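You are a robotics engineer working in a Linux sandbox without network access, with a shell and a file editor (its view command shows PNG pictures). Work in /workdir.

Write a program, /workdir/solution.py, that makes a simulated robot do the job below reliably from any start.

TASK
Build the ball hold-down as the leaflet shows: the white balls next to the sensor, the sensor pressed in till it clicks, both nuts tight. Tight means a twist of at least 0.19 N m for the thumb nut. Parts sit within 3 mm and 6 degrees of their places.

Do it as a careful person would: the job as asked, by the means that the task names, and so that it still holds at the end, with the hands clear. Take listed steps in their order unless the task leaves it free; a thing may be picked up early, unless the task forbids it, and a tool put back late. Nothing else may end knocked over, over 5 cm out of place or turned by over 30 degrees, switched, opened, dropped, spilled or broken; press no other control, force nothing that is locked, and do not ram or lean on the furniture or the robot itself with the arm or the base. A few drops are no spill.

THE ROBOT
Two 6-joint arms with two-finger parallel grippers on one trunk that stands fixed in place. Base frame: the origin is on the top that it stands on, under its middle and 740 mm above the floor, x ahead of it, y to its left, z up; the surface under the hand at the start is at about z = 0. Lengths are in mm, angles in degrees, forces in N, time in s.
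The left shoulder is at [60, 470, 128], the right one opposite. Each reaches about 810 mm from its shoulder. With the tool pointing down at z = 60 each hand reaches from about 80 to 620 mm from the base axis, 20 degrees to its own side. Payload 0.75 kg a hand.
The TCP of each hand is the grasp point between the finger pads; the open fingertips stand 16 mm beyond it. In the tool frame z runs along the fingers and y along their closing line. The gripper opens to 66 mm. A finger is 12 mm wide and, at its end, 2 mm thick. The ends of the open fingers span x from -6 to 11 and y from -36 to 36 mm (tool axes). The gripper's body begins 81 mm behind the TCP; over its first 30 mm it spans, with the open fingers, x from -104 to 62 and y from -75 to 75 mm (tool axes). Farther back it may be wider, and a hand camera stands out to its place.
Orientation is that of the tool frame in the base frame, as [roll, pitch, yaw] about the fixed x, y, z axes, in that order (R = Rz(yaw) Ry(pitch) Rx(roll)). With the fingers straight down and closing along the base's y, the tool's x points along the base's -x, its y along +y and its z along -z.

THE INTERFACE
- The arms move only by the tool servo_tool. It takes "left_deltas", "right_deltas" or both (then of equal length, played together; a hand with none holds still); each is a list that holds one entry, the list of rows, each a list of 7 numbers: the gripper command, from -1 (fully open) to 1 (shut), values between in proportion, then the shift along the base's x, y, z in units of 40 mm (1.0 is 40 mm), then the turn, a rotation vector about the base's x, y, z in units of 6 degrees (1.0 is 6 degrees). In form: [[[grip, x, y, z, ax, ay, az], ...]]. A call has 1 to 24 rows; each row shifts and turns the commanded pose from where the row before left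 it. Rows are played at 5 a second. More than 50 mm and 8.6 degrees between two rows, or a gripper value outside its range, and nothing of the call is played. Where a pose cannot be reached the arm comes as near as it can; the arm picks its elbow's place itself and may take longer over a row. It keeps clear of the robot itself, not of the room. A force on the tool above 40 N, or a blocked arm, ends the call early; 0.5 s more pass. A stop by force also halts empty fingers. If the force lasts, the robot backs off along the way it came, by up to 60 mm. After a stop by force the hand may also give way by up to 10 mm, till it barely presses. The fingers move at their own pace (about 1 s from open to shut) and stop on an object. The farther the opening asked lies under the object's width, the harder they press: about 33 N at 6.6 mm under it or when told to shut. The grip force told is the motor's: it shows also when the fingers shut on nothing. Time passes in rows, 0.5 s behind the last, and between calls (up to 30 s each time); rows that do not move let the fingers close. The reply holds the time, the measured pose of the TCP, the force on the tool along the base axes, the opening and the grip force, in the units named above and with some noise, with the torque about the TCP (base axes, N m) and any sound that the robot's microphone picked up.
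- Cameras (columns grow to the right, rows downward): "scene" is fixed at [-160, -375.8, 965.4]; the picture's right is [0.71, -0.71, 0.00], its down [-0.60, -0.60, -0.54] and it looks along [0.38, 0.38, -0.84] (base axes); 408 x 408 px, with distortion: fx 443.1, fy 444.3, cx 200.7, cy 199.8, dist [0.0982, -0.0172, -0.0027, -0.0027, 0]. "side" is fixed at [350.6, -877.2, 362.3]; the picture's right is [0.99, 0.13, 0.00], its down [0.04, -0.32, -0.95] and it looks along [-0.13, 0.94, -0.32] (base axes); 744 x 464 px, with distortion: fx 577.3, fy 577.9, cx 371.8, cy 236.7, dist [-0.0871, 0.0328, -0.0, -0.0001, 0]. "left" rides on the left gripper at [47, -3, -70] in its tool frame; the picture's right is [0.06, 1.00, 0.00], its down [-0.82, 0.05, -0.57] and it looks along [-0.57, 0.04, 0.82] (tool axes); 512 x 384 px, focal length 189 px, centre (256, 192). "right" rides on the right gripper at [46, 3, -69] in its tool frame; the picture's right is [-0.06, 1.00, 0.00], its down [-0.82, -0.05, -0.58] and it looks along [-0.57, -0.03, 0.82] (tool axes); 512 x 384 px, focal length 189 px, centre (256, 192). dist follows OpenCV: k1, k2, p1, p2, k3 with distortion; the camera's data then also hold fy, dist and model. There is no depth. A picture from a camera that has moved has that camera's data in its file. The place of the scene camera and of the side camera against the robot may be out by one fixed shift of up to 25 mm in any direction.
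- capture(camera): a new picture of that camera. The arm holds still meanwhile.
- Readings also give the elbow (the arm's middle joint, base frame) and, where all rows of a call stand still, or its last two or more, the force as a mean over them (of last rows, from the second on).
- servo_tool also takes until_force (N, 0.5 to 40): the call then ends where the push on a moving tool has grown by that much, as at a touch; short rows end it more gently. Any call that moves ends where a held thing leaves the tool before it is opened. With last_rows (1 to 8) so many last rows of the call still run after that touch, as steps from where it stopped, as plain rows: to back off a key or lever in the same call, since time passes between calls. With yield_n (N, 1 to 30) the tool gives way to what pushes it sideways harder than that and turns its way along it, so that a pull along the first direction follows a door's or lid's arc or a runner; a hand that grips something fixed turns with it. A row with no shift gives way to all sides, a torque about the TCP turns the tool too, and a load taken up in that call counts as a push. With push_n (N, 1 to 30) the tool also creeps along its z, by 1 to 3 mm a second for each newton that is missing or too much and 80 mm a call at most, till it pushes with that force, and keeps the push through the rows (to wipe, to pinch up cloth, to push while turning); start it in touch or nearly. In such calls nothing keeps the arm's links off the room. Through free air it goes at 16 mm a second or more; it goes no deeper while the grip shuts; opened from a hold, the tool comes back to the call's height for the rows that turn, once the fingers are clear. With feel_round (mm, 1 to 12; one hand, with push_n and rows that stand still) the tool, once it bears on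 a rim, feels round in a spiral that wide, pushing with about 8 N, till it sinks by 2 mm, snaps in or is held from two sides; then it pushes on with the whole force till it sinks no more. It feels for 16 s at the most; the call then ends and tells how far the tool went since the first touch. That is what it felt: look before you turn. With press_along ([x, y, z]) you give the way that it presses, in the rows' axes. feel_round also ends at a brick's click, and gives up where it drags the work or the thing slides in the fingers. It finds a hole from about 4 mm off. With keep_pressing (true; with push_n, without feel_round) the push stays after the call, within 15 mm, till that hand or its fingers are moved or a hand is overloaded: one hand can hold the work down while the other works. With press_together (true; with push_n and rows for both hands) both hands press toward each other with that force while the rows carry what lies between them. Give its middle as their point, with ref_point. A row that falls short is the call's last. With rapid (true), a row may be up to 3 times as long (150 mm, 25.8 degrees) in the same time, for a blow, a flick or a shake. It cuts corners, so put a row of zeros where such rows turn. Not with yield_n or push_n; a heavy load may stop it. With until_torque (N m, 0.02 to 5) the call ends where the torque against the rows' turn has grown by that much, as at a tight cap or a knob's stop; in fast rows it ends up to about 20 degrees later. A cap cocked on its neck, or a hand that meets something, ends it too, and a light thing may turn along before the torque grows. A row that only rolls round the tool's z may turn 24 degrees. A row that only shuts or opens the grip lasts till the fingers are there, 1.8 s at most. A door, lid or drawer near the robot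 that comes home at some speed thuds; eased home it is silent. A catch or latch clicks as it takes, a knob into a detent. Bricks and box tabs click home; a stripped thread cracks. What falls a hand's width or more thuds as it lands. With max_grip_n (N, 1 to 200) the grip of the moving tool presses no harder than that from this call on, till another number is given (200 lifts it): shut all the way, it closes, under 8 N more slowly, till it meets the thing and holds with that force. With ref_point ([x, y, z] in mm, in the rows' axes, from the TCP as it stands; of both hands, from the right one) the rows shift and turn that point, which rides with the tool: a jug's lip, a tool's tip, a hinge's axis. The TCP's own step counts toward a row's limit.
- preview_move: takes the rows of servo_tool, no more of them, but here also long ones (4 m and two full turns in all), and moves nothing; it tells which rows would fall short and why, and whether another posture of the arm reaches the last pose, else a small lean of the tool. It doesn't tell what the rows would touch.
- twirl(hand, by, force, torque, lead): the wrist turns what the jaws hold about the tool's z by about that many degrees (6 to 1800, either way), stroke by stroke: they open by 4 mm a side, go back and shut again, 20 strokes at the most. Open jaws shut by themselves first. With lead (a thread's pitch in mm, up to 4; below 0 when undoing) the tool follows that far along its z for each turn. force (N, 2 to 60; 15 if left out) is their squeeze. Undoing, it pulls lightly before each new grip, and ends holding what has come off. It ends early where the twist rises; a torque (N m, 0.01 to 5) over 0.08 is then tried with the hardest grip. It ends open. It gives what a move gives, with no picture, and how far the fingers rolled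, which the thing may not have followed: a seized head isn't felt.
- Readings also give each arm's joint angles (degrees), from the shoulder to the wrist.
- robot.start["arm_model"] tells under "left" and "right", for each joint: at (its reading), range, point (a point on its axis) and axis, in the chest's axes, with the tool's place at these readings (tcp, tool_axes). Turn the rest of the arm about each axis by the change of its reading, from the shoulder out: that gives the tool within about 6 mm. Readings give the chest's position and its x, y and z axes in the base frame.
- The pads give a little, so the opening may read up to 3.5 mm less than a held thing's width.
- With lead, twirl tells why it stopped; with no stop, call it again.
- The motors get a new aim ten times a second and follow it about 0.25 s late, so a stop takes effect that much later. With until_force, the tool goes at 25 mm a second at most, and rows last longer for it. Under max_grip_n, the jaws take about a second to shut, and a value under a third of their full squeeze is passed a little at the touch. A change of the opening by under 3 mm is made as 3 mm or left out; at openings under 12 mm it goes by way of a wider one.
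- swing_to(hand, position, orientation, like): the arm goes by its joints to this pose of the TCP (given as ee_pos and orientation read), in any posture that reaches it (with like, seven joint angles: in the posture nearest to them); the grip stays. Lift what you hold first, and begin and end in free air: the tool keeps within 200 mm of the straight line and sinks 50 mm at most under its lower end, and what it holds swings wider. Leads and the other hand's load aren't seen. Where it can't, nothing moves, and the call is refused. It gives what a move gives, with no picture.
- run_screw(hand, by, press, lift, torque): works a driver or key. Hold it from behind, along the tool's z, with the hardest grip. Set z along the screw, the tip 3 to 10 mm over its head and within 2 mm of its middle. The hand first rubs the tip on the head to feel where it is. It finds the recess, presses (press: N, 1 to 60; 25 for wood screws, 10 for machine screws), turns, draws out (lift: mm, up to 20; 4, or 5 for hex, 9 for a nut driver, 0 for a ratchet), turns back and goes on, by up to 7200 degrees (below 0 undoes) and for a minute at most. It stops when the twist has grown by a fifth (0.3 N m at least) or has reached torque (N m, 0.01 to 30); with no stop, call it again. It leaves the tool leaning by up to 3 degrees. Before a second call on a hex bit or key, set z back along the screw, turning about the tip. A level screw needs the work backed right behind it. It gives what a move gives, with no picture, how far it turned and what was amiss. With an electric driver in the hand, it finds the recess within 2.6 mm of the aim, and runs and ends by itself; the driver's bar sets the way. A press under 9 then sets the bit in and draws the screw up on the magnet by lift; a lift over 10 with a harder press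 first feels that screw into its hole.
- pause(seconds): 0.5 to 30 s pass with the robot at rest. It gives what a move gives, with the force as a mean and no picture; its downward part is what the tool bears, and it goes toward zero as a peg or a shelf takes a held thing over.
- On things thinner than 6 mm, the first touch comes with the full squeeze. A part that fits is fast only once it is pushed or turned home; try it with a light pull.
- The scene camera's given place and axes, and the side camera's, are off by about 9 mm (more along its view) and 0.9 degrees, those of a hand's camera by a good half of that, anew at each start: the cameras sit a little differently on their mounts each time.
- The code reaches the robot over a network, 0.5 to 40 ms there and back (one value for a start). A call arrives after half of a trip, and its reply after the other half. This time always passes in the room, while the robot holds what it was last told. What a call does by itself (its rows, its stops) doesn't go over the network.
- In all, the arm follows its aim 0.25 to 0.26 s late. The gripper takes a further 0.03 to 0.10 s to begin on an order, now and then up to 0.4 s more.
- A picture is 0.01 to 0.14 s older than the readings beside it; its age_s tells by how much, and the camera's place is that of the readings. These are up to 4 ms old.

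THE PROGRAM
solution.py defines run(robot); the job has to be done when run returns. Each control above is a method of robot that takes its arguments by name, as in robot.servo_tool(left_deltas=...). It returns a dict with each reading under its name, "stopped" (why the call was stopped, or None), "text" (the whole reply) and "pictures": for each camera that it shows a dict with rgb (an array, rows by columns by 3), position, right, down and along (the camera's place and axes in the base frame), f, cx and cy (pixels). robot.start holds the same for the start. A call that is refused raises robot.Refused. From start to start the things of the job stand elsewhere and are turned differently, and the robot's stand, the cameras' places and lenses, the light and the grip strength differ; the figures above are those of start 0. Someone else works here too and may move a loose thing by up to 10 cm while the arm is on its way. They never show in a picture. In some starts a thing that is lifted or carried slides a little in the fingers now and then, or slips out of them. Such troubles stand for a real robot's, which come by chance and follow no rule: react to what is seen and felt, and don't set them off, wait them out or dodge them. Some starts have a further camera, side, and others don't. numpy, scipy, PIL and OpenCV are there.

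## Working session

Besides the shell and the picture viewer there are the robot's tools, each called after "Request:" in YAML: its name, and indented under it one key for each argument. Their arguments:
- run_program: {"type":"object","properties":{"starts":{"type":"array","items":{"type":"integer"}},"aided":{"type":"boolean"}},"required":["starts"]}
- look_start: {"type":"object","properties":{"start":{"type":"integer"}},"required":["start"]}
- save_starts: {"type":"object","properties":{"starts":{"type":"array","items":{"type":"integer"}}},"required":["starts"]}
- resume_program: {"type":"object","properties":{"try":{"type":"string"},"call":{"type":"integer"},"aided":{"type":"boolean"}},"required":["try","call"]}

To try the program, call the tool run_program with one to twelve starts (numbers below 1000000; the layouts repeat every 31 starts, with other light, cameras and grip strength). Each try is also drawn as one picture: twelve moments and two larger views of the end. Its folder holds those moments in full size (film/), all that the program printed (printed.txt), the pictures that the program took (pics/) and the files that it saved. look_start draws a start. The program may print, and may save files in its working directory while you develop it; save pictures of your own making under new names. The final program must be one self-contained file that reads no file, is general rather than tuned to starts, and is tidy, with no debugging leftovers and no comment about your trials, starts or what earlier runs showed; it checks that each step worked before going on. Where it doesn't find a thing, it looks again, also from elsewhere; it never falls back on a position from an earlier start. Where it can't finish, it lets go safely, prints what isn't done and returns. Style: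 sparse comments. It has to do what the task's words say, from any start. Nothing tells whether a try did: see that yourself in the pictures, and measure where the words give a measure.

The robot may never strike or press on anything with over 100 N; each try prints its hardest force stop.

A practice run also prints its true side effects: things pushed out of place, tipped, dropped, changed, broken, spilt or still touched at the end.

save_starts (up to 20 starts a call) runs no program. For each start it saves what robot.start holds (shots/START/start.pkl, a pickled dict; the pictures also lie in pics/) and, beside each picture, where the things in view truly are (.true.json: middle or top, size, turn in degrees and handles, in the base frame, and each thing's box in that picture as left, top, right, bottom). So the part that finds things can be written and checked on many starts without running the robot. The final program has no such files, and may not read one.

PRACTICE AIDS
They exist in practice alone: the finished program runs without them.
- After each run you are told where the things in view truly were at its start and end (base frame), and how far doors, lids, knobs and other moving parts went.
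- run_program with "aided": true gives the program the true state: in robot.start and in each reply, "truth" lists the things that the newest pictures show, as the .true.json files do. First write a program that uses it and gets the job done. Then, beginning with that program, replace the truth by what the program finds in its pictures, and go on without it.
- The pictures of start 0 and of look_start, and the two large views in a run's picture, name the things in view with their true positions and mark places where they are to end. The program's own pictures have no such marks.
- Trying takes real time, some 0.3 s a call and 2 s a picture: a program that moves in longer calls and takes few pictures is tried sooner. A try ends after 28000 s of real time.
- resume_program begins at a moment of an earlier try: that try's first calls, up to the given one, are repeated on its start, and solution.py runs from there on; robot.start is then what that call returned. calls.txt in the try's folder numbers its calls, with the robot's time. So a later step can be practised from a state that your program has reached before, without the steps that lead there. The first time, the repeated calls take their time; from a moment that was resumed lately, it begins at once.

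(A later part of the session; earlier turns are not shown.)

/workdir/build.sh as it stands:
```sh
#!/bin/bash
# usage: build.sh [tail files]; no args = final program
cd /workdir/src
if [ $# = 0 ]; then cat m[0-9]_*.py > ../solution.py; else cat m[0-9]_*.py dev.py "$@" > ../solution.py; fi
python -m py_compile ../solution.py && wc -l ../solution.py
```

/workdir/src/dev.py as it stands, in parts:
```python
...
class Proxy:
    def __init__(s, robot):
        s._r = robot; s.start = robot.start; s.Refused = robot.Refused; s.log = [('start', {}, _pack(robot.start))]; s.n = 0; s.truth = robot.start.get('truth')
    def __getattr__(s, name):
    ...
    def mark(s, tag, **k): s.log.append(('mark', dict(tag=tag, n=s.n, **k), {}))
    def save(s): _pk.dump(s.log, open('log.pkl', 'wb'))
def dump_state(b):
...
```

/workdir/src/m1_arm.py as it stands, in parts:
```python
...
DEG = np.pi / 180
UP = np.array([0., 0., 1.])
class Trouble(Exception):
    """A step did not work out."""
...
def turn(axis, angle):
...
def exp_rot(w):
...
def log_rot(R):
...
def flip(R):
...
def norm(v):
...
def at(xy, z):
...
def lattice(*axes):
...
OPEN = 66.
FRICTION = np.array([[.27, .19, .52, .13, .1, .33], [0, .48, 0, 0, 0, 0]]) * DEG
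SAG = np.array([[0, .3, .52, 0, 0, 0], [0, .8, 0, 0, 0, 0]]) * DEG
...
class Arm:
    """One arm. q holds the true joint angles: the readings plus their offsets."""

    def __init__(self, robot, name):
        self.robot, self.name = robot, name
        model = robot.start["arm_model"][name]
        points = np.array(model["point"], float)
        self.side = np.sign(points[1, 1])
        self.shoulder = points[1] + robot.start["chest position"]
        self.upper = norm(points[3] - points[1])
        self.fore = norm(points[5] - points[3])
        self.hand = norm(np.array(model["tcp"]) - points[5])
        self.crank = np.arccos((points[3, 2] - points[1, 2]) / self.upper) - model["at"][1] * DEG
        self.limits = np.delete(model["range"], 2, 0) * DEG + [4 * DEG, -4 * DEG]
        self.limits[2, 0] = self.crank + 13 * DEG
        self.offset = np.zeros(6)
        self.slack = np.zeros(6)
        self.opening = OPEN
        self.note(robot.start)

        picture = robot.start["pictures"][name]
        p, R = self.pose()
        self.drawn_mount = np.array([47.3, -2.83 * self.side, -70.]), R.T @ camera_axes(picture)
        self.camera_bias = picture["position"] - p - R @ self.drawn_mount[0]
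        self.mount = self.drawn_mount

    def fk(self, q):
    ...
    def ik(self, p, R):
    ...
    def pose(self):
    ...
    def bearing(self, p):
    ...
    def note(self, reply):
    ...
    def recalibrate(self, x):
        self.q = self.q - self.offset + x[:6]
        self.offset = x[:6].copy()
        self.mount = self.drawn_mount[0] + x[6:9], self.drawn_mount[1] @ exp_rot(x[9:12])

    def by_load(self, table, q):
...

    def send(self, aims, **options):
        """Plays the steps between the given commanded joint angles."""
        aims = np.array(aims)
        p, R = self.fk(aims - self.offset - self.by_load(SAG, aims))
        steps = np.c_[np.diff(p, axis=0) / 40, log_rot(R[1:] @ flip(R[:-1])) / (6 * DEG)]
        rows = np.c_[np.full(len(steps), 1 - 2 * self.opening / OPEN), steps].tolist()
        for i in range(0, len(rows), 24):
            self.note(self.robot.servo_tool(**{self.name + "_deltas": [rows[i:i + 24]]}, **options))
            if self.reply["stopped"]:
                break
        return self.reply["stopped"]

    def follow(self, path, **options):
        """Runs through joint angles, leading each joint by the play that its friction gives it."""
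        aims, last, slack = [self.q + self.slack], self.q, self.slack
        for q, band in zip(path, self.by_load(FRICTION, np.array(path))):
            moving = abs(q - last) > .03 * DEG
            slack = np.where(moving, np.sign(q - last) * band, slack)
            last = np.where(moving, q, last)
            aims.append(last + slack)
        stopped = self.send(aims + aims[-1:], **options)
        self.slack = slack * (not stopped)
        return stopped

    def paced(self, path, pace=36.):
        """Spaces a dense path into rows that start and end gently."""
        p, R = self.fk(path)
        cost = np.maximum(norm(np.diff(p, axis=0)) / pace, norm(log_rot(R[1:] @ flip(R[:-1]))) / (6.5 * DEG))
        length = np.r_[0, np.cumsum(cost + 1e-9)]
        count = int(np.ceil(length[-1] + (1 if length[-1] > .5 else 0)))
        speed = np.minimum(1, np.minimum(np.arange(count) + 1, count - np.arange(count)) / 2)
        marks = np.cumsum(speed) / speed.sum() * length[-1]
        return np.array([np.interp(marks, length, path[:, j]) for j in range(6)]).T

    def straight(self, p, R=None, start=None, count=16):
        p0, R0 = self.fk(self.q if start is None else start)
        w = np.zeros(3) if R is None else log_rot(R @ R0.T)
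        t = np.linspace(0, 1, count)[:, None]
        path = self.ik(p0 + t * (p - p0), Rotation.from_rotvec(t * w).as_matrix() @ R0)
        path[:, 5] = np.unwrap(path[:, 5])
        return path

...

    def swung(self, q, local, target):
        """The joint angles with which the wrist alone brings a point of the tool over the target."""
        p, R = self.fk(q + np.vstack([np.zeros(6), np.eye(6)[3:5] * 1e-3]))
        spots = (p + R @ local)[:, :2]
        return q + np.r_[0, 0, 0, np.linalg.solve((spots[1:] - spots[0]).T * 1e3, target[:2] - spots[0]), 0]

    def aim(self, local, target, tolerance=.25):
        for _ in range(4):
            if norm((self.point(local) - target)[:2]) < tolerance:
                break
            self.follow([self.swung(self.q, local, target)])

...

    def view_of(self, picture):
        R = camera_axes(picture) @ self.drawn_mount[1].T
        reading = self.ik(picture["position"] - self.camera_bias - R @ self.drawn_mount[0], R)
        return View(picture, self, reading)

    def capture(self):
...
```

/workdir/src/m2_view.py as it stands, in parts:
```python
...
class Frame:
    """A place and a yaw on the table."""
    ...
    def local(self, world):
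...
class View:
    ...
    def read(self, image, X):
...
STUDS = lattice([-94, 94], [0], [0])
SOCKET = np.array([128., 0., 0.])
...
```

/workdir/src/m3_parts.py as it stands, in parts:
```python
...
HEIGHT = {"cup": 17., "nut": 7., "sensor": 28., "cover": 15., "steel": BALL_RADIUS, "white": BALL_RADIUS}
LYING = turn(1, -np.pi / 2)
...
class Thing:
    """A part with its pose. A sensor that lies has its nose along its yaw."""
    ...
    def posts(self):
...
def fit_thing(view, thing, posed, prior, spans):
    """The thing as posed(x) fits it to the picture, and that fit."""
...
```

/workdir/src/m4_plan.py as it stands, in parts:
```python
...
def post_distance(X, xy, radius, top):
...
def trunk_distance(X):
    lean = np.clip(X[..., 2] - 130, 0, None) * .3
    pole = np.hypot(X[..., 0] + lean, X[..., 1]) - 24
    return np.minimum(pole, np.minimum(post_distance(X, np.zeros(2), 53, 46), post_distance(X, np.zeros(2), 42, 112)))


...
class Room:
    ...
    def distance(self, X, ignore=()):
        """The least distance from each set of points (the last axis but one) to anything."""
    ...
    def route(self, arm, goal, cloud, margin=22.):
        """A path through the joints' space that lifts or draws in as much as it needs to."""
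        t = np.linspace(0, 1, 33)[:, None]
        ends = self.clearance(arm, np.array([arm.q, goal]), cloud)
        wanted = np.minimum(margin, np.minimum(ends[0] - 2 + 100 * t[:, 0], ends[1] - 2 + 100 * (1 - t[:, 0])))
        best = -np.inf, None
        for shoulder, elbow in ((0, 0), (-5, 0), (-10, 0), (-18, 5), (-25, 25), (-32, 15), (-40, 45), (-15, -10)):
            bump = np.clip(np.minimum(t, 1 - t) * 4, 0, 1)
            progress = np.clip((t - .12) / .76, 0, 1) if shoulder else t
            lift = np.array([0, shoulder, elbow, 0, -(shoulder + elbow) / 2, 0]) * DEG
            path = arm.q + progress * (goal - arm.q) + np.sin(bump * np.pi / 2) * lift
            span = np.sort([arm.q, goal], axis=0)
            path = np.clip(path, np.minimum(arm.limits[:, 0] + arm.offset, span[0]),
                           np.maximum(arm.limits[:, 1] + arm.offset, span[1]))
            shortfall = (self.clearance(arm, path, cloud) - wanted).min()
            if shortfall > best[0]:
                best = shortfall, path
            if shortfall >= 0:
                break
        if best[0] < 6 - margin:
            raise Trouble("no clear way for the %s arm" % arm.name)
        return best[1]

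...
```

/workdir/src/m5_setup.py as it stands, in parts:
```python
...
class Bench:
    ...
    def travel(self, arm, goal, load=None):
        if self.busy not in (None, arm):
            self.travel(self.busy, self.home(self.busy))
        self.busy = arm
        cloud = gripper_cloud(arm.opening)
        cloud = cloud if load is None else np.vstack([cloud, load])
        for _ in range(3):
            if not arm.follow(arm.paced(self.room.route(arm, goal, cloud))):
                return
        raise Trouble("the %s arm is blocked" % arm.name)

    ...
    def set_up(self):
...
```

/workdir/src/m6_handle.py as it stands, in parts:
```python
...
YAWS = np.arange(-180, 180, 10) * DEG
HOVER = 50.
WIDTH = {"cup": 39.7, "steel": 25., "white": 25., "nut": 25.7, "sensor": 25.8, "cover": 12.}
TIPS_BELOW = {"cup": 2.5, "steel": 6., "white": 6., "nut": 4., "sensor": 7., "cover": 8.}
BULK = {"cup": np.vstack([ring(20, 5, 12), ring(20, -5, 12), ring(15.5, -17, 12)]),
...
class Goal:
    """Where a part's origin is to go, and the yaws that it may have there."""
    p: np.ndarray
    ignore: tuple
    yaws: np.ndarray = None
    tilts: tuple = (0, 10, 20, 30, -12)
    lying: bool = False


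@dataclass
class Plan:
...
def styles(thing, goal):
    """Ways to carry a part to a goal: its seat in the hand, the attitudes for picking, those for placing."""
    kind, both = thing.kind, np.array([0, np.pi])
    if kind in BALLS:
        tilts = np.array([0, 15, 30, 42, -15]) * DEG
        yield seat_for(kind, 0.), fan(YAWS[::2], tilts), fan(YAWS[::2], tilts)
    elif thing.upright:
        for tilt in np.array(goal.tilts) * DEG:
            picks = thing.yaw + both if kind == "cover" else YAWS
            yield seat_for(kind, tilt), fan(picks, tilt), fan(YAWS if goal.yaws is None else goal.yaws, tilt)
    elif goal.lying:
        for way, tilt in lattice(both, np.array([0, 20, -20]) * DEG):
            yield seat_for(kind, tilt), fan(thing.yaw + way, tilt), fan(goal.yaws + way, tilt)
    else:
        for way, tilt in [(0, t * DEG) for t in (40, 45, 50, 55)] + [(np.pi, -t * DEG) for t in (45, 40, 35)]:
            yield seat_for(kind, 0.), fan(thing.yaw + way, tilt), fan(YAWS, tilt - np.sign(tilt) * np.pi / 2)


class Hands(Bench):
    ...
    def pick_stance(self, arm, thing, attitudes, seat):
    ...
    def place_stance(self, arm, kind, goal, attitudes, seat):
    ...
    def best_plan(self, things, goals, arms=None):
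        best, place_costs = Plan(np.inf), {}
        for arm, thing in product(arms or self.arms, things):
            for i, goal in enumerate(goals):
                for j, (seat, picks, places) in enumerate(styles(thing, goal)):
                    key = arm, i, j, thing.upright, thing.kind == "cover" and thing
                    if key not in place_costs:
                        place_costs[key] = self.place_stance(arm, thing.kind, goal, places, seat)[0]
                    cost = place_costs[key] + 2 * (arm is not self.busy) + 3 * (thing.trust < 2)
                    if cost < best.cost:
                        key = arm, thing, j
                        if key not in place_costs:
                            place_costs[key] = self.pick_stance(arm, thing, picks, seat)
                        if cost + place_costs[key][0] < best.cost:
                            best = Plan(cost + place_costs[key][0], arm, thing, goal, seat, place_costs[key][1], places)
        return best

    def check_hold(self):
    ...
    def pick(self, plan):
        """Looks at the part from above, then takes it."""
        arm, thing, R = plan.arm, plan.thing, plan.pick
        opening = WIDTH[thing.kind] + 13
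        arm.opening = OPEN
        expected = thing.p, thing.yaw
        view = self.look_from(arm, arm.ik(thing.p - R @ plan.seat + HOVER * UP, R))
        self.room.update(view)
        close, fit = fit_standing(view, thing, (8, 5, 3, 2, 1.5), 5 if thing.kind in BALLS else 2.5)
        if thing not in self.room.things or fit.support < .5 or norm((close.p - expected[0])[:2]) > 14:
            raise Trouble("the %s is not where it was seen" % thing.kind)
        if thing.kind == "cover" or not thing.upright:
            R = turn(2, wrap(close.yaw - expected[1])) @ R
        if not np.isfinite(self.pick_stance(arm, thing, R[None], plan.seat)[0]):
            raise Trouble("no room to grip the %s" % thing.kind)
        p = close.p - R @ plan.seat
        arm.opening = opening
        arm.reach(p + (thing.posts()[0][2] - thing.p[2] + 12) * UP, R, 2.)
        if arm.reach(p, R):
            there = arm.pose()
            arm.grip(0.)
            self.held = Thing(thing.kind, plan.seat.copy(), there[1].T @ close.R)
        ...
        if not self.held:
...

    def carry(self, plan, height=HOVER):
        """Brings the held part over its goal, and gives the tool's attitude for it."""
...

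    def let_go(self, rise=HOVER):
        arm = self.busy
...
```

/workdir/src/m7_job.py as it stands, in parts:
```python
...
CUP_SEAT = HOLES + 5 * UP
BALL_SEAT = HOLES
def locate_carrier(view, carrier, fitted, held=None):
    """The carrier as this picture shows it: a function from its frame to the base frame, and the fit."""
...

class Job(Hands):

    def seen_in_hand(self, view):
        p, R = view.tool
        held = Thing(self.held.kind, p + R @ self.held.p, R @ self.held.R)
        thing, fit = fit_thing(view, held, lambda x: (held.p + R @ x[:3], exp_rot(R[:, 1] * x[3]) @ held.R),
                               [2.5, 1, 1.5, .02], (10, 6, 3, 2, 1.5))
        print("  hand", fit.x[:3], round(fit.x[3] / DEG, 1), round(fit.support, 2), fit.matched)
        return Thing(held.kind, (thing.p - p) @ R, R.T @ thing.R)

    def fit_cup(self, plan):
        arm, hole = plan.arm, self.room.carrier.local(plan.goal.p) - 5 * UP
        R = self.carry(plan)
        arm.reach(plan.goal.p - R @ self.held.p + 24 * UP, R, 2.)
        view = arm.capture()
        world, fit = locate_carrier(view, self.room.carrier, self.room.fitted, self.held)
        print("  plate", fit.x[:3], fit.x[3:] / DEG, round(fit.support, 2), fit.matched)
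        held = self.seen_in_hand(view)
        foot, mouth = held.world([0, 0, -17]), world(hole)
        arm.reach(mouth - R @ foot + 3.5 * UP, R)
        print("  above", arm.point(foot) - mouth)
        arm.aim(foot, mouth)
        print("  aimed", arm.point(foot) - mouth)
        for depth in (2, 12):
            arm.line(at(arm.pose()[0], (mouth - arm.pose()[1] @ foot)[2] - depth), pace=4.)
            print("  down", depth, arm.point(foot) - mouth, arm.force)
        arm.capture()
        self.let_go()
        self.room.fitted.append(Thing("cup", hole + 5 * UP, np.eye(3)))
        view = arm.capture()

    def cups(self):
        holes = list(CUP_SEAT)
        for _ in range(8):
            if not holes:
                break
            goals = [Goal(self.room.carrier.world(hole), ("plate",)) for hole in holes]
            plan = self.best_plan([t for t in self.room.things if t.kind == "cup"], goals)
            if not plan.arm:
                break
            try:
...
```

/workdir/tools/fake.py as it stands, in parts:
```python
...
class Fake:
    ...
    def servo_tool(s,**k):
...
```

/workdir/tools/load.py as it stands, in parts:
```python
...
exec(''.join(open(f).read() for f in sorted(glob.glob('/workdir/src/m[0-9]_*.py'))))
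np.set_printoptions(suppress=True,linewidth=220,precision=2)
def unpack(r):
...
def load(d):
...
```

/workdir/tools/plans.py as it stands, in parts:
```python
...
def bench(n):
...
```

View /workdir/v/a.png

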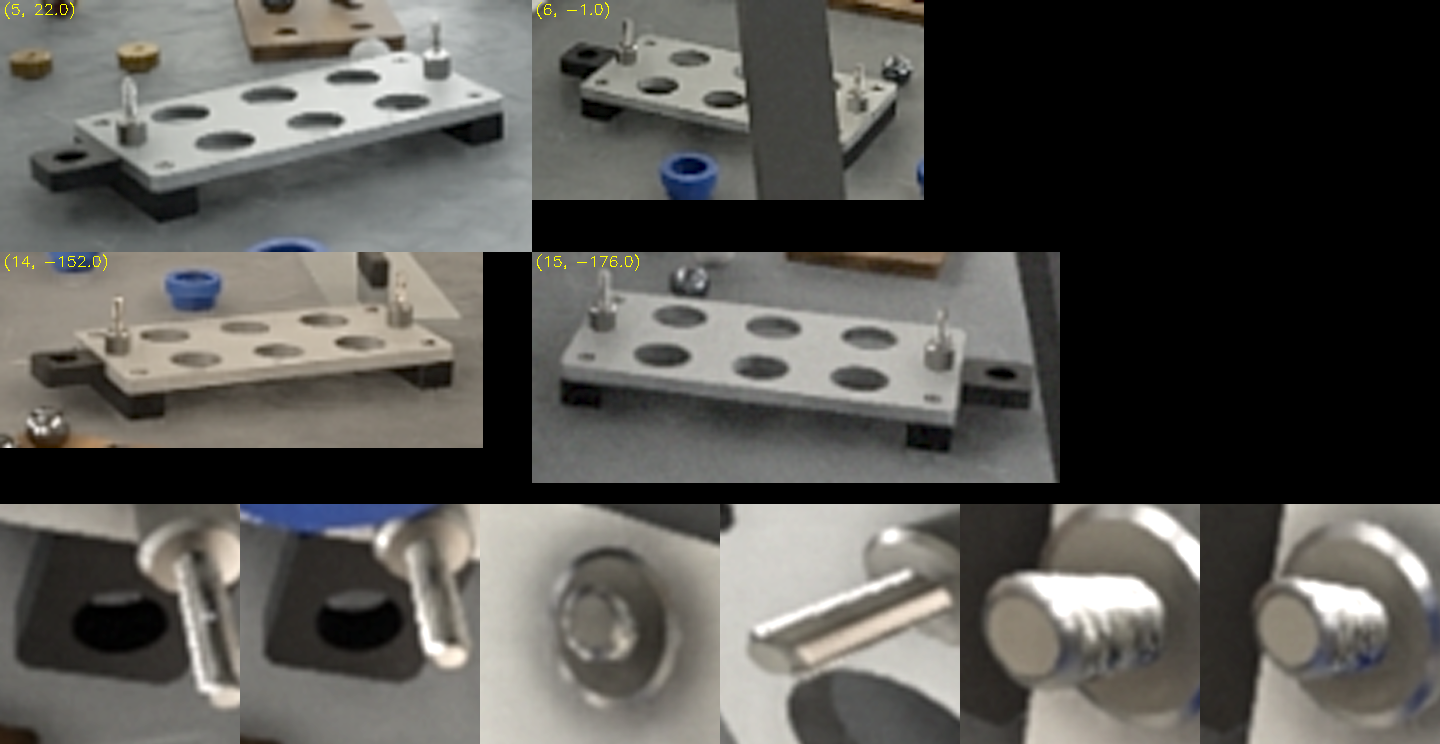

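```bash
cd /workdir
python - <<'E'
s=open('src/m1_arm.py').read()
s=s.replace('''        self.limits[2, 0] = self.crank + 13 * DEG
''','''        self.limits[2] = self.crank + 13 * DEG, 150 * DEG
''')
s=s.replace('''        self.note(robot.start)

''','''        self.note(robot.start)
        self.meant = self.q

''')
s=s.replace('''    """One arm. q holds the true joint angles: the readings plus their offsets."""''','''    """One arm. q holds the true joint angles (readings plus offsets), meant those that its command stands for."""''')
s=s.replace('''        self.q = self.q - self.offset + x[:6]
''','''        self.q, self.meant = self.q - self.offset + x[:6], self.meant - self.offset + x[:6]
''')
a=s.index('    def send(self'); b=s.index('    def paced(')
s=s[:a]+'''    def send(self, aims, **options):
        """Plays the steps between the given commanded joint angles. Tells whether they all ran."""
        aims = np.array(aims)
        p, R = self.fk(aims - self.offset - self.by_load(SAG, aims))
        steps = np.c_[np.diff(p, axis=0) / 40, log_rot(R[1:] @ flip(R[:-1])) / (6 * DEG)]
        rows = np.c_[np.full(len(steps), 1 - 2 * self.opening / OPEN), steps].tolist()
        for i in range(0, len(rows), 24):
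            self.note(self.robot.servo_tool(**{self.name + "_deltas": [rows[i:i + 24]]}, **options))
            if self.reply["stopped"] or "out of reach" in self.reply["text"]:
                self.rebase()
                return False
        return True

    def rebase(self):
        self.meant, self.slack = self.q, np.zeros(6)

    def follow(self, path, touching=False, **options):
        """Runs through joint angles, leading each joint by the play that its friction gives it.

        In free air, the next move makes up for most of what this one falls short by.
        """
        aims, last, slack = [self.meant + self.slack], self.meant, self.slack
        for q, band in zip(path, self.by_load(FRICTION, np.array(path))):
            moving = abs(q - last) > .03 * DEG
            slack = np.where(moving, np.sign(q - last) * band, slack)
            last = np.where(moving, q, last)
            aims.append(last + slack)
        if not self.send(aims + aims[-1:], **options):
            return False
        self.slack = slack
        self.meant = last if touching else self.q - np.clip(.4 * (self.q - last), -.3 * DEG, .3 * DEG)
        return True

'''+s[b:]
a=s.index('    def straight(self'); b=s.index('    def swung(')
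s=s[:a]+'''    def straight(self, start, p, R=None):
        p0, R0 = self.fk(start)
        w = np.zeros(3) if R is None else log_rot(R @ R0.T)
        t = np.linspace(0, 1, 16)[:, None]
        path = self.ik(p0 + t * (p - p0), Rotation.from_rotvec(t * w).as_matrix() @ R0)
        path[:, 5] = np.unwrap(path[:, 5])
        return path

    def line(self, p, R=None, pace=25., **options):
        return self.follow(self.paced(self.straight(self.meant, p, R), pace), **options)

    def point(self, local):
        p, R = self.pose()
        return p + R @ local

    def reach(self, p, R, tolerance=2., pace=25.):
        """Goes straight to a pose and corrects what the joints fall short by. Tells whether it got near."""
        free = self.line(p, R, pace)
        for _ in range(3):
            if not free or norm(self.pose()[0] - p) < tolerance:
                break
            free = self.follow([self.ik(p, R)])
        return free and norm(self.pose()[0] - p) < tolerance + 3

'''+s[b:]
a=s.index('    def aim(self'); b=s.index('    def view_of(')
s=s[:a]+'''    def aim(self, local, target, tolerance=.7):
        for _ in range(5):
            if norm((self.point(local) - target)[:2]) < tolerance:
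                break
            self.follow([np.r_[self.meant[:3], self.swung(self.q, local, target)[3:5], self.meant[5]]])

    def grip(self, opening, **options):
        self.opening = opening
        self.send([self.q] * 2, **options)

'''+s[b:]
s=s.replace("log_rot(R[1:] @ flip(R[:-1]))) / (6.5 * DEG))","log_rot(R[1:] @ flip(R[:-1]))) / (min(6.5, pace / 2) * DEG))")
open('src/m1_arm.py','w').write(s)

s=open('src/m4_plan.py').read()
s=s.replace('''    return np.minimum(pole, np.minimum(post_distance(X, np.zeros(2), 53, 46), post_distance(X, np.zeros(2), 42, 112)))
''','''    posts = (0, 53, 46), (0, 42, 112), (470, 80, 150), (-470, 80, 150)
    return np.min([pole] + [post_distance(X, np.array([60 * (y != 0), y]), r, top) for y, r, top in posts], axis=0)
''')
s=s.replace("path = arm.q + progress * (goal - arm.q)","path = arm.meant + progress * (goal - arm.meant)")
open('src/m4_plan.py','w').write(s)

s=open('src/m5_setup.py').read()
s=s.replace("            if not arm.follow(arm.paced(","            if arm.follow(arm.paced(")
open('src/m5_setup.py','w').write(s)
E
cat > tools/a.py <<'E'
from plans import *
b=bench(0); b.room.things=[]; b.room.leaflet=Frame(np.array([480.,0,0])); arm=b.arms[1]
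for p in ((300,-350),(370,-300),(380,-400),(460,-330),(350,-250)):
    print(p,round(arm.bearing(p)/DEG),round(norm(np.array(p)-arm.shoulder[:2])))
    rows=[]
    for yaw in range(-180,180,10):
        t=Thing('sensor',at(p,13),turn(2,yaw*DEG)@LYING)
        rows.append(['.' if not np.isfinite(c) else str(min(9,int(c/4))) for c in (b.pick_stance(arm,t,pk,seat)[0] for seat,pk,pl in styles(t,Goal(None,())))])
    for r,nm in zip(zip(*rows),(40,45,50,55,-45,-40,-35)): print('  ',''.join(r),nm)
    print('   place',[round(b.place_stance(arm,'sensor',Goal(at(p,28),('table',)),pl,seat)[0],1) for seat,pk,pl in styles(t,Goal(None,()))])
E
cd tools; python a.py
```

```text
(300, -350) 27 268
   3....33333333333..........3333333333 40
   3....33333333333..........3333333333 45
   3....43333334444..........4444333333 50
   6....66666666666..........6666666666 55
   .................................... -45
   2222222222222222..........2222222222 -40
   1111111111122222..........2222211111 -35
   place [np.float64(inf), np.float64(9.1), np.float64(7.2), np.float64(6.1), np.float64(12.8), np.float64(14.0), np.float64(15.5)]
(370, -300) 29 354
   6....7933222222233.......33222222233 40
   6......3333333333.........3333333333 45
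   6......4333333344.........4433333333 50
   7......966666666...........666666666 55
   .................................... -45
   ........2222222223.......32222222222 -40
   ........211222222222...2222222221111 -35
   place [np.float64(inf), np.float64(9.8), np.float64(8.1), np.float64(6.9), np.float64(12.5), np.float64(13.7), np.float64(15.1)]
(380, -400) 12 328
   ...3333332223333.......3333222233333 40
   ...3333333333333........333333333333 45
   ...333333333444.........444333333333 50
   ...666666666666..........66666666666 55
   .................................... -45
   2222222222222223.......3222222222222 -40
   111111122222222222....22222222111111 -35
   place [np.float64(inf), np.float64(9.1), np.float64(7.2), np.float64(6.1), np.float64(12.6), np.float64(13.8), np.float64(15.3)]
(460, -330) 19 424
   3...........322222.....2222222222233 40
   3...........33333.......333333333333 45
   ............3334.........4333333333. 50
   ............666...........66666666.. 55
   .................................... -45
   2...........222233.....3322222222222 -40
   1...........2222222...22222222211111 -35
   place [np.float64(inf), np.float64(9.7), np.float64(7.6), np.float64(6.6), np.float64(12.2), np.float64(13.4), np.float64(14.8)]
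(350, -250) 37 364
   4.4...3333222222233......3332222234. 40
   ......333333333333........333333337. 45
   ......43333333334..........44333335. 50
   .......6666666666..........66666666. 55
   .................................... -45
   .......43333.322223.......32222222.. -40
   .......3212273222222....2222222222.. -35
   place [np.float64(inf), np.float64(10.4), np.float64(8.7), np.float64(7.4), np.float64(12.5), np.float64(13.7), np.float64(15.1)]
```

```bash
cd /workdir; python - <<'E'
s=open('src/m6_handle.py').read()
s=s.replace('"cup": 2.5, "steel"','"cup": 5.5, "steel"')
a=s.index('    def let_go(')
s=s[:a]+'''    def let_go(self, spare=7.):
        arm = self.busy
        arm.grip(WIDTH[self.held.kind] + spare)
        self.held = None
        p, R = arm.pose()
        arm.line(p + HOVER * UP, R)

    def set_down(self, plan):
        arm, R = plan.arm, self.carry(plan)
        p = plan.goal.p - R @ self.held.p
        arm.reach(p + 9 * UP, R, 3.)
        arm.line(p - 4 * UP, R, 5., touching=True)
        self.check_hold()
        thing = Thing(self.held.kind, plan.goal.p, R @ self.held.R, trust=2)
        thing.R = turn(2, thing.yaw) @ (np.eye(3) if thing.upright else LYING)
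        self.let_go(14.)
        self.room.things.append(thing)

    def free_spots(self, kind, near, ignore=None):
        """Places with room for a part, the roomiest and nearest first."""
        X = lattice(np.arange(110, 471, 30), np.arange(-420, 421, 30), [HEIGHT[kind]])
        room = self.room.distance(X[:, None] * [1, 1, 0] + 8 * UP, (ignore, "table"))
        wanted = 120 if kind == "cover" else 42
        cost = norm(X - near) / 60 + 300 / np.maximum(room - wanted + 12, 1)
        return X[room > wanted][np.argsort(cost[room > wanted])]

    def staging(self, thing, goals):
        """A plan that puts a part down where, or turned so that, it can be taken to one of the goals."""
        best = Plan(np.inf)
        spots = self.free_spots(thing.kind, (thing.p + 2 * goals[0].p) / 3 if thing.upright else thing.p, thing)
        for count, spot in enumerate(spots[:60]):
            for yaw in YAWS[18::3] if thing.kind == "cover" else [0.]:
                first = self.best_plan([thing], [Goal(spot, ("table",), yaw + BOTH_WAYS if thing.kind == "cover" else None)])
                if first.cost < best.cost:
                    first.cost += self.best_plan([Thing(thing.kind, spot, turn(2, yaw), trust=2)], goals).cost
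                    best = min(best, first, key=lambda plan: plan.cost)
            if best.arm and count >= 5:
                break
        if not best.arm and not thing.upright:
            for spot in spots[:8]:
                yaws = self.arms[int(spot[1] < 0)].bearing(spot) + np.array([-115, 115]) * DEG
                plan = self.best_plan([thing], [Goal(at(spot, 13), ("table",), yaws, lying=True)])
                best = min(best, plan, key=lambda plan: plan.cost)
        return best

    def fetch(self, kind, goals):
        """Ends with a part of this kind in a hand that can take it to one of the goals. Gives that plan."""
        for _ in range(4):
            things = [thing for thing in self.room.things if thing.kind == kind]
            if not things:
                raise Trouble("no %s is in sight" % kind)
            plan = self.best_plan([thing for thing in things if thing.upright], goals)
            if plan.arm:
                self.pick(plan)
                return plan
            plan = min((self.staging(thing, goals) for thing in things), key=lambda plan: plan.cost)
            if not plan.arm:
                break
            print("  relay", kind, plan.arm.name, plan.thing.p, plan.goal.p, plan.goal.lying)
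            self.pick(plan)
            self.set_down(plan)
        raise Trouble("the %s cannot be brought to its place" % kind)
'''
s=s.replace("HOVER = 50.\n","BOTH_WAYS = np.array([0, np.pi])\nHOVER = 50.\n")
s=s.replace("    kind, both = thing.kind, np.array([0, np.pi])\n","    kind = thing.kind\n").replace("thing.yaw + both if","thing.yaw + BOTH_WAYS if").replace("lattice(both,","lattice(BOTH_WAYS,")
s=s.replace("place_costs","known")
s=s.replace('''        arm.reach(p + (thing.posts()[0][2] - thing.p[2] + 12) * UP, R, 2.)
        if arm.reach(p, R):
''','''        arm.reach(p + (thing.posts()[0][2] - thing.p[2] + 12) * UP, R, 3.)
        if arm.reach(p, R, 1.8):
''')
s=s.replace("    lying: bool = False\n","    lying: bool = False\n    place: np.ndarray = None\n")
open('src/m6_handle.py','w').write(s)

s=open('src/m7_job.py').read()
a=s.index('class Job(')
s=s[:a]+'''class Job(Hands):

    def seen_in_hand(self, view):
        p, R = view.tool
        held = Thing(self.held.kind, p + R @ self.held.p, R @ self.held.R)
        thing, fit = fit_thing(view, held, lambda x: (held.p + R @ x[:3], exp_rot(R[:, 1] * x[3]) @ held.R),
                               [2.5, 1, 1.5, .05], (10, 6, 3, 2, 1.5))
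        self.robot.mark("hand", x=fit.x, support=fit.support, held=vars(self.held))
        if fit.support > .5:
            self.held = Thing(held.kind, (thing.p - p) @ R, R.T @ thing.R)

    def take_aim(self, plan, R, height):
        """Looks at the carrier and the held part from just above the goal. Gives the carrier as seen."""
        arm = plan.arm
        arm.reach(plan.goal.p - R @ self.held.p + height * UP, R, 4.)
        view = arm.capture()
        self.check_hold()
        world, fit = locate_carrier(view, self.room.carrier, self.room.fitted, self.held)
        self.robot.mark("plate", x=fit.x, support=fit.support, matched=fit.matched)
        if fit.support < .5:
            print("  poor plate fit", fit.support, fit.x)
        self.seen_in_hand(view)
        return world

    def insert(self, arm, R, foot, mouth, offset, depth):
        """Tips the held part so that one edge of its foot dips into a hole, slides it to the wall and rights it."""
        axis = (R @ self.held.R)[:, 2]
        R = exp_rot(R[:, 1] * (np.cross(axis, UP) @ R[:, 1])) @ R
        high = np.cross(R[:, 1], UP)
        high *= np.sign(high @ (mouth - arm.shoulder))
        tipped = exp_rot(np.cross(high, UP) * 8 * DEG) @ R
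        start = mouth + offset * high
        arm.reach(start + 6 * UP - tipped @ foot, tipped, 2.5)
        arm.aim(foot, start, 1.)
        e0 = arm.point(foot) - start
        path = [arm.meant]
        shift = at(start - arm.point(foot), 0) * 0
        for p, attitude_there, pace in ((start - 3 * UP, tipped, 3.), (mouth - offset * high - 6 * UP, tipped, 3.),
                                        (mouth - 9 * UP, R, 4.), (mouth - (depth + 2) * UP, R, 4.)):
            path += list(arm.paced(arm.straight(path[-1], p - attitude_there @ foot, attitude_there), pace))
        arm.follow(path[1:], touching=True)
        print("  in", e0, arm.point(foot) - mouth, arm.force)
        return (mouth - arm.point(foot))[2] > .55 * depth

    def fit_cup(self, plan):
        arm, R = plan.arm, self.carry(plan)
        for _ in range(4):
            mouth = self.take_aim(plan, R, 26.)(plan.goal.place * [1, 1, 0])
            if self.insert(arm, R, self.held.world([0, 0, -17]), mouth, 2.5, 12.):
                self.let_go()
                arm.capture()
                return
        raise Trouble("the cup does not go in")

    def fit_ball(self, plan):
        arm, R = plan.arm, self.carry(plan)
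        mouth = self.take_aim(plan, R, 16.)(self.room.carrier.local(plan.goal.p))
        arm.reach(mouth - R @ self.held.p, R, 2.)
        print("  at", arm.point(self.held.p) - mouth)
        self.check_hold()
        self.let_go()
        arm.capture()

    def fill(self, kind, places, install, rise=0., **wishes):
        for _ in range(len(places) + 8):
            free = [place for place in places
                    if not any(thing.kind == kind and norm(thing.p - place) < 1 for thing in self.room.fitted)]
            if not free:
                return
            try:
                plan = self.fetch(kind, [Goal(self.room.carrier.world(place) + rise * UP, place=place, **wishes) for place in free])
                self.robot.mark("fetched", kind=kind, arm=plan.arm.name, place=plan.goal.place, state=dump_state(self))
                install(plan)
                self.room.fitted.append(Thing(kind, plan.goal.place, np.eye(3)))
            except Trouble as trouble:
                print(trouble)
                if self.held:
                    self.let_go()

    def cups(self):
        self.fill("cup", CUP_SEAT, self.fit_cup, ignore=("plate",))

    def balls(self):
        self.fill("steel", BALL_SEAT[:4], self.fit_ball, 19., ignore=("plate", "fitted"))
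        self.fill("white", BALL_SEAT[4:], self.fit_ball, 19., ignore=("plate", "fitted"))
'''
open('src/m7_job.py','w').write(s)
E
cat > src/x1.py <<'E'
def run(robot):
    robot = Proxy(robot)
    try:
        b = Job(robot); b.set_up(); robot.mark('state', state=dump_state(b)); b.cups(); b.balls(); robot.mark('state', state=dump_state(b))
    except Exception: _tb.print_exc()
    finally: robot.save()
E
./build.sh x1.py
cat > tools/a.py <<'E'
from plans import *
for n in (2,3,6,10,17,22,25,29):
    b=bench(n); b.room.leaflet.origin[0]=max(b.room.leaflet.origin[0],480); c=b.room.carrier
    b.room.things.append(Thing('sensor',at((380,-380),13),turn(2,n*.3)@LYING,trust=3))
    for kind,G in (('nut',[Goal(c.world(STUDS[0]+42*UP),('studs',),tilts=(0,))]),('nut',[Goal(c.world(STUDS[1]+42*UP),('studs',),tilts=(0,))]),('sensor',[Goal(c.world(SOCKET+10*UP),('plate',),tilts=(0,10,20))]),('cover',[Goal(c.world([0,0,27.5]),('plate',),yaws=c.yaw+BOTH_WAYS,tilts=(0,10,20,30,-10,-20))])):
        t0=time.time(); th=[t for t in b.room.things if t.kind==kind]
        if b.best_plan([t for t in th if t.upright],G).arm: continue
        p=b.staging(th[0],G); print(n,kind,p.arm and (p.arm.name,round(p.cost),p.goal.p,p.goal.lying),round(time.time()-t0,1))
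E
cd tools; python a.py
```

```text
1371 ../solution.py
2 nut ('right', 10, array([140., -60.,   7.]), False) 2.0
2 sensor ('right', 39, array([ 470., -390.,   28.]), False) 1.4
3 nut ('right', 15, array([110., 180.,   7.]), False) 1.1
3 sensor ('right', 32, array([ 470., -420.,   28.]), False) 1.4
6 nut None 9.6
6 sensor ('right', 37, array([ 440., -390.,   28.]), False) 1.1
10 nut ('right', 17, array([140.,  30.,   7.]), False) 0.9
10 sensor ('right', 28, array([ 470., -420.,   28.]), False) 1.2
17 nut ('right', 15, array([110., 180.,   7.]), False) 0.7
17 sensor ('right', 34, array([ 440., -360.,   28.]), False) 1.3
17 cover None 2.7
22 nut None 7.8
22 sensor ('right', 6, array([ 470., -420.,   13.]), True) 8.5
25 nut ('right', 7, array([320.,  30.,   7.]), False) 1.2
25 nut ('right', 7, array([290.,  30.,   7.]), False) 1.2
25 sensor ('right', 38, array([ 440., -420.,   28.]), False) 1.1
29 nut ('right', 18, array([110., 210.,   7.]), False) 0.5
29 sensor ('right', 29, array([ 470., -420.,   28.]), False) 1.2
```

Request:
run_program:
  starts: [0,5,13,29]

```text
start 0: the program ran to its end; ended at 97 s after 54 calls; force stops 0; side effects: hd cup3 is still touched; picture: runs/013_start0/film.png
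truly, at the start (base frame, mm): ball carrier middle [332.0, 40.0, 31.0], turned -90.0 degrees; ball cup middle [237.0, 53.0, 11.0], turned -2.0 degrees; ball cup middle [425.0, 87.0, 11.0], turned -97.0 degrees; ball cup middle [131.0, 79.0, 11.0], turned -92.0 degrees; ball cup middle [95.0, 288.0, 11.0], turned -65.0 degrees; ball cup middle [395.0, 256.0, 11.0], turned 5.0 degrees; ball cup middle [189.0, 254.0, 11.0], turned -124.0 degrees; steel ball middle [266.0, -180.0, 25.0], turned -56.0 degrees; steel ball middle [140.0, -167.0, 13.0], turned -153.0 degrees; steel ball middle [300.0, -245.0, 22.0], turned -84.0 degrees; steel ball middle [178.0, -213.0, 13.0], turned 92.0 degrees; nylon ball middle [265.0, -134.0, 25.0], turned -29.0 degrees; nylon ball middle [251.0, -251.0, 22.0], turned -84.0 degrees; ball cover middle [373.0, 412.0, 14.0], turned -35.0 degrees; thumb nut middle [397.0, -177.0, 7.0], turned -144.0 degrees; thumb nut middle [401.0, -284.0, 7.0], turned 128.0 degrees
truly, at the end (base frame, mm): ball carrier middle [332.0, 40.0, 31.0], turned -90.0 degrees; ball cup middle [237.0, 53.0, 11.0], turned -2.0 degrees; ball cup middle [425.0, 87.0, 11.0], turned -97.0 degrees; ball cup middle [130.0, 80.0, 60.0], turned -93.0 degrees; ball cup middle [95.0, 288.0, 11.0], turned -65.0 degrees; ball cup middle [395.0, 256.0, 11.0], turned 5.0 degrees; ball cup middle [189.0, 254.0, 11.0], turned -124.0 degrees; steel ball middle [266.0, -180.0, 25.0], turned -56.0 degrees; steel ball middle [140.0, -167.0, 13.0], turned -153.0 degrees; steel ball middle [300.0, -245.0, 22.0], turned -84.0 degrees; steel ball middle [178.0, -213.0, 13.0], turned 92.0 degrees; nylon ball middle [265.0, -134.0, 25.0], turned -29.0 degrees; nylon ball middle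 [251.0, -251.0, 22.0], turned -84.0 degrees; ball cover middle [373.0, 412.0, 14.0], turned -35.0 degrees; thumb nut middle [397.0, -177.0, 7.0], turned -144.0 degrees; thumb nut middle [401.0, -284.0, 7.0], turned 128.0 degrees
cal 21 [1.4 1.8 2.2]
Traceback (most recent call last):
  File "solution.py", line 1369, in run
    b = Job(robot); b.set_up(); robot.mark('state', state=dump_state(b)); b.cups(); b.balls(); robot.mark('state', state=dump_state(b))
                                                                          ~~~~~~^^
  File "solution.py", line 1329, in cups
    self.fill("cup", CUP_SEAT, self.fit_cup, ignore=("plate",))
    ~~~~~~~~~^^^^^^^^^^^^^^^^^^^^^^^^^^^^^^^^^^^^^^^^^^^^^^^^^^
  File "solution.py", line 1320, in fill
    self.robot.mark("fetched", kind=kind, arm=plan.arm.name, place=plan.goal.place, state=dump_state(self))
    ^^^^^^^^^^
AttributeError: 'Job' object has no attribute 'robot'. Did you mean: 'room'?

start 5: the program ran to its end; ended at 102 s after 55 calls; force stops 0; side effects: hd cup4 is still touched; picture: runs/013_start5/film.png
truly, at the start (base frame, mm): ball carrier middle [323.0, -19.0, 31.0], turned 22.0 degrees; ball cup middle [230.0, 301.0, 11.0], turned -72.0 degrees; ball cup middle [106.0, 137.0, 11.0], turned -160.0 degrees; ball cup middle [96.0, 248.0, 11.0], turned 105.0 degrees; ball cup middle [328.0, 167.0, 11.0], turned 84.0 degrees; ball cup middle [188.0, 429.0, 11.0], turned -67.0 degrees; ball cup middle [178.0, 223.0, 11.0], turned -26.0 degrees; steel ball middle [290.0, -270.0, 22.0], turned -90.0 degrees; steel ball middle [84.0, -164.0, 13.0], turned 119.0 degrees; steel ball middle [290.0, -320.0, 22.0], turned -90.0 degrees; steel ball middle [248.0, -276.0, 25.0],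 turned -4.0 degrees; nylon ball middle [245.0, -147.0, 13.0], turned 72.0 degrees; nylon ball middle [120.0, -302.0, 13.0], turned 133.0 degrees; ball cover middle [461.0, 341.0, 14.0], turned 90.0 degrees; thumb nut middle [451.0, -202.0, 7.0], turned -156.0 degrees; thumb nut middle [385.0, -199.0, 7.0], turned 91.0 degrees
truly, at the end (base frame, mm): ball carrier middle [323.0, -19.0, 31.0], turned 22.0 degrees; ball cup middle [230.0, 301.0, 11.0], turned -72.0 degrees; ball cup middle [106.0, 137.0, 11.0], turned -160.0 degrees; ball cup middle [96.0, 248.0, 11.0], turned 105.0 degrees; ball cup middle [330.0, 167.0, 62.0], turned 84.0 degrees; ball cup middle [188.0, 429.0, 11.0], turned -67.0 degrees; ball cup middle [178.0, 223.0, 11.0], turned -26.0 degrees; steel ball middle [290.0, -270.0, 22.0], turned -90.0 degrees; steel ball middle [84.0, -164.0, 13.0], turned 119.0 degrees; steel ball middle [290.0, -320.0, 22.0], turned -90.0 degrees; steel ball middle [248.0, -276.0, 25.0], turned -4.0 degrees; nylon ball middle [245.0, -147.0, 13.0], turned 72.0 degrees; nylon ball middle [120.0, -302.0, 13.0], turned 133.0 degrees; ball cover middle [461.0, 341.0, 14.0], turned 90.0 degrees; thumb nut middle [451.0, -202.0, 7.0], turned -156.0 degrees; thumb nut middle [385.0, -199.0, 7.0], turned 91.0 degrees
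cal 20 [1.2 2.1 2.9]
Traceback (most recent call last):
  File "solution.py", line 1369, in run
    b = Job(robot); b.set_up(); robot.mark('state', state=dump_state(b)); b.cups(); b.balls(); robot.mark('state', state=dump_state(b))
                                                                          ~~~~~~^^
  File "solution.py", line 1329, in cups
    self.fill("cup", CUP_SEAT, self.fit_cup, ignore=("plate",))
    ~~~~~~~~~^^^^^^^^^^^^^^^^^^^^^^^^^^^^^^^^^^^^^^^^^^^^^^^^^^
  File "solution.py", line 1320, in fill
    self.robot.mark("fetched", kind=kind, arm=plan.arm.name, place=plan.goal.place, state=dump_state(self))
    ^^^^^^^^^^
AttributeError: 'Job' object has no attribute 'robot'. Did you mean: 'room'?

start 13: the program ran to its end; ended at 97 s after 56 calls; force stops 0; side effects: hd cup1 is still touched; picture: runs/013_start13/film.png
truly, at the start (base frame, mm): ball carrier middle [260.0, 45.0, 31.0], turned -90.0 degrees; ball cup middle [124.0, 37.0, 11.0], turned -167.0 degrees; ball cup middle [261.0, 264.0, 11.0], turned -23.0 degrees; ball cup middle [369.0, 176.0, 11.0], turned 147.0 degrees; ball cup middle [69.0, 152.0, 11.0], turned -33.0 degrees; ball cup middle [145.0, 241.0, 11.0], turned 18.0 degrees; ball cup middle [258.0, 348.0, 11.0], turned -23.0 degrees; steel ball middle [209.0, -196.0, 25.0], turned -135.0 degrees; steel ball middle [99.0, -104.0, 13.0], turned -56.0 degrees; steel ball middle [205.0, -265.0, 25.0], turned 16.0 degrees; steel ball middle [50.0, -175.0, 13.0], turned -48.0 degrees; nylon ball middle [152.0, -65.0, 13.0], turned 74.0 degrees; nylon ball middle [117.0, -216.0, 13.0], turned -40.0 degrees; ball cover middle [392.0, 418.0, 14.0], turned -65.0 degrees; thumb nut middle [401.0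, 17.0, 7.0], turned -162.0 degrees; thumb nut middle [320.0, -259.0, 7.0], turned 88.0 degrees
truly, at the end (base frame, mm): ball carrier middle [260.0, 45.0, 31.0], turned -90.0 degrees; ball cup middle [124.0, 37.0, 62.0], turned -167.0 degrees; ball cup middle [261.0, 264.0, 11.0], turned -23.0 degrees; ball cup middle [369.0, 176.0, 11.0], turned 147.0 degrees; ball cup middle [69.0, 152.0, 11.0], turned -33.0 degrees; ball cup middle [145.0, 241.0, 11.0], turned 18.0 degrees; ball cup middle [258.0, 348.0, 11.0], turned -23.0 degrees; steel ball middle [209.0, -196.0, 25.0], turned -135.0 degrees; steel ball middle [99.0, -104.0, 13.0], turned -56.0 degrees; steel ball middle [205.0, -265.0, 25.0], turned 16.0 degrees; steel ball middle [50.0, -175.0, 13.0], turned -48.0 degrees; nylon ball middle [152.0, -65.0, 13.0], turned 74.0 degrees; nylon ball middle [117.0, -216.0, 13.0], turned -40.0 degrees; ball cover middle [392.0, 418.0, 14.0], turned -65.0 degrees; thumb nut middle [401.0, 17.0, 7.0], turned -162.0 degrees; thumb nut middle [320.0, -259.0, 7.0], turned 88.0 degrees
cal 20 [1.2 1.9 2. ]
Traceback (most recent call last):
  File "solution.py", line 1369, in run
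    b = Job(robot); b.set_up(); robot.mark('state', state=dump_state(b)); b.cups(); b.balls(); robot.mark('state', state=dump_state(b))
                                                                          ~~~~~~^^
  File "solution.py", line 1329, in cups
    self.fill("cup", CUP_SEAT, self.fit_cup, ignore=("plate",))
    ~~~~~~~~~^^^^^^^^^^^^^^^^^^^^^^^^^^^^^^^^^^^^^^^^^^^^^^^^^^
  File "solution.py", line 1320, in fill
    self.robot.mark("fetched", kind=kind, arm=plan.arm.name, place=plan.goal.place, state=dump_state(self))
    ^^^^^^^^^^
AttributeError: 'Job' object has no attribute 'robot'. Did you mean: 'room'?

start 29: the program ran to its end; ended at 94 s after 54 calls; force stops 0; side effects: hd cup2 is still touched; picture: runs/013_start29/film.png
truly, at the start (base frame, mm): ball carrier middle [298.0, 12.0, 31.0], turned -69.0 degrees; ball cup middle [94.0, 75.0, 11.0], turned -105.0 degrees; ball cup middle [117.0, -96.0, 11.0], turned 33.0 degrees; ball cup middle [236.0, 200.0, 11.0], turned -109.0 degrees; ball cup middle [212.0, 424.0, 11.0], turned -54.0 degrees; ball cup middle [540.0, 135.0, 11.0], turned -130.0 degrees; ball cup middle [447.0, 110.0, 11.0], turned -42.0 degrees; steel ball middle [290.0, -270.0, 22.0], turned -90.0 degrees; steel ball middle [178.0, -158.0, 13.0], turned 85.0 degrees; steel ball middle [296.0, -334.0, 25.0], turned 148.0 degrees; steel ball middle [126.0, -256.0, 13.0], turned -11.0 degrees; nylon ball middle [422.0, -111.0, 13.0], turned -97.0 degrees; nylon ball middle [174.0, -232.0, 13.0], turned -177.0 degrees; ball cover middle [390.0, 271.0, 14.0], turned -87.0 degrees; thumb nut middle [394.0, -208.0, 7.0], turned 150.0 degrees; thumb nut middle [433.0, -334.0, 7.0], turned -120.0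 degrees
truly, at the end (base frame, mm): ball carrier middle [298.0, 12.0, 31.0], turned -69.0 degrees; ball cup middle [94.0, 75.0, 11.0], turned -105.0 degrees; ball cup middle [116.0, -96.0, 63.0], turned 33.0 degrees; ball cup middle [236.0, 200.0, 11.0], turned -109.0 degrees; ball cup middle [212.0, 424.0, 11.0], turned -54.0 degrees; ball cup middle [540.0, 135.0, 11.0], turned -130.0 degrees; ball cup middle [447.0, 110.0, 11.0], turned -42.0 degrees; steel ball middle [290.0, -270.0, 22.0], turned -90.0 degrees; steel ball middle [178.0, -158.0, 13.0], turned 85.0 degrees; steel ball middle [296.0, -334.0, 25.0], turned 148.0 degrees; steel ball middle [126.0, -256.0, 13.0], turned -11.0 degrees; nylon ball middle [422.0, -111.0, 13.0], turned -97.0 degrees; nylon ball middle [174.0, -232.0, 13.0], turned -177.0 degrees; ball cover middle [390.0, 271.0, 14.0], turned -87.0 degrees; thumb nut middle [394.0, -208.0, 7.0], turned 150.0 degrees; thumb nut middle [433.0, -334.0, 7.0], turned -120.0 degrees
cal 19 [1.9 2.4 2.7]
Traceback (most recent call last):
  File "solution.py", line 1369, in run
    b = Job(robot); b.set_up(); robot.mark('state', state=dump_state(b)); b.cups(); b.balls(); robot.mark('state', state=dump_state(b))
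                                                                          ~~~~~~^^
  File "solution.py", line 1329, in cups
    self.fill("cup", CUP_SEAT, self.fit_cup, ignore=("plate",))
    ~~~~~~~~~^^^^^^^^^^^^^^^^^^^^^^^^^^^^^^^^^^^^^^^^^^^^^^^^^^
  File "solution.py", line 1320, in fill
    self.robot.mark("fetched", kind=kind, arm=plan.arm.name, place=plan.goal.place, state=dump_state(self))
    ^^^^^^^^^^
AttributeError: 'Job' object has no attribute 'robot'. Did you mean: 'room'?
```

```bash
cd /workdir; sed -i -E 's/^( *)self\.robot\.mark\((.*)$/\1mark(\2  #dev/; s/^( *print\("(  |cal).*)$/\1  #dev/' src/m*.py; grep -n '#dev' src/m*.py | cut -c1-150
cat > build.sh <<'E'
#!/bin/bash
# usage: build.sh [tail files]; no args = final program (lines ending in #dev are dropped)
cd /workdir/src
if [ $# = 0 ]; then cat m[0-9]_*.py | grep -v '#dev$' > ../solution.py; else cat m[0-9]_*.py dev.py "$@" > ../solution.py; fi
python -m py_compile ../solution.py && wc -l ../solution.py
E
python - <<'E'
s=open('src/dev.py').read()
s=s.replace("        s._r = robot;","        global mark; mark = s.mark\n        s._r = robot;")
open('src/dev.py','w').write(s)
s=open('tools/load.py').read()
s=s.replace("np.set_printoptions","mark=lambda *a,**k:None\ndump_state=lambda b:None\nnp.set_printoptions")
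open('tools/load.py','w').write(s)
E
./build.sh x1.py
```

```text
src/m5_setup.py:71:        print("cal", len(misfit), np.percentile(misfit, [50, 90, 100]))  #dev
src/m6_handle.py:215:            print("  relay", kind, plan.arm.name, plan.thing.p, plan.goal.p, plan.goal.lying)  #dev
src/m7_job.py:36:        mark("hand", x=fit.x, support=fit.support, held=vars(self.held))  #dev
src/m7_job.py:47:        mark("plate", x=fit.x, support=fit.support, matched=fit.matched)  #dev
src/m7_job.py:49:            print("  poor plate fit", fit.support, fit.x)  #dev
src/m7_job.py:70:        print("  in", e0, arm.point(foot) - mouth, arm.force)  #dev
src/m7_job.py:87:        print("  at", arm.point(self.held.p) - mouth)  #dev
src/m7_job.py:100:                mark("fetched", kind=kind, arm=plan.arm.name, place=plan.goal.place, state=dump_state(self))  #dev
1372 ../solution.py
```

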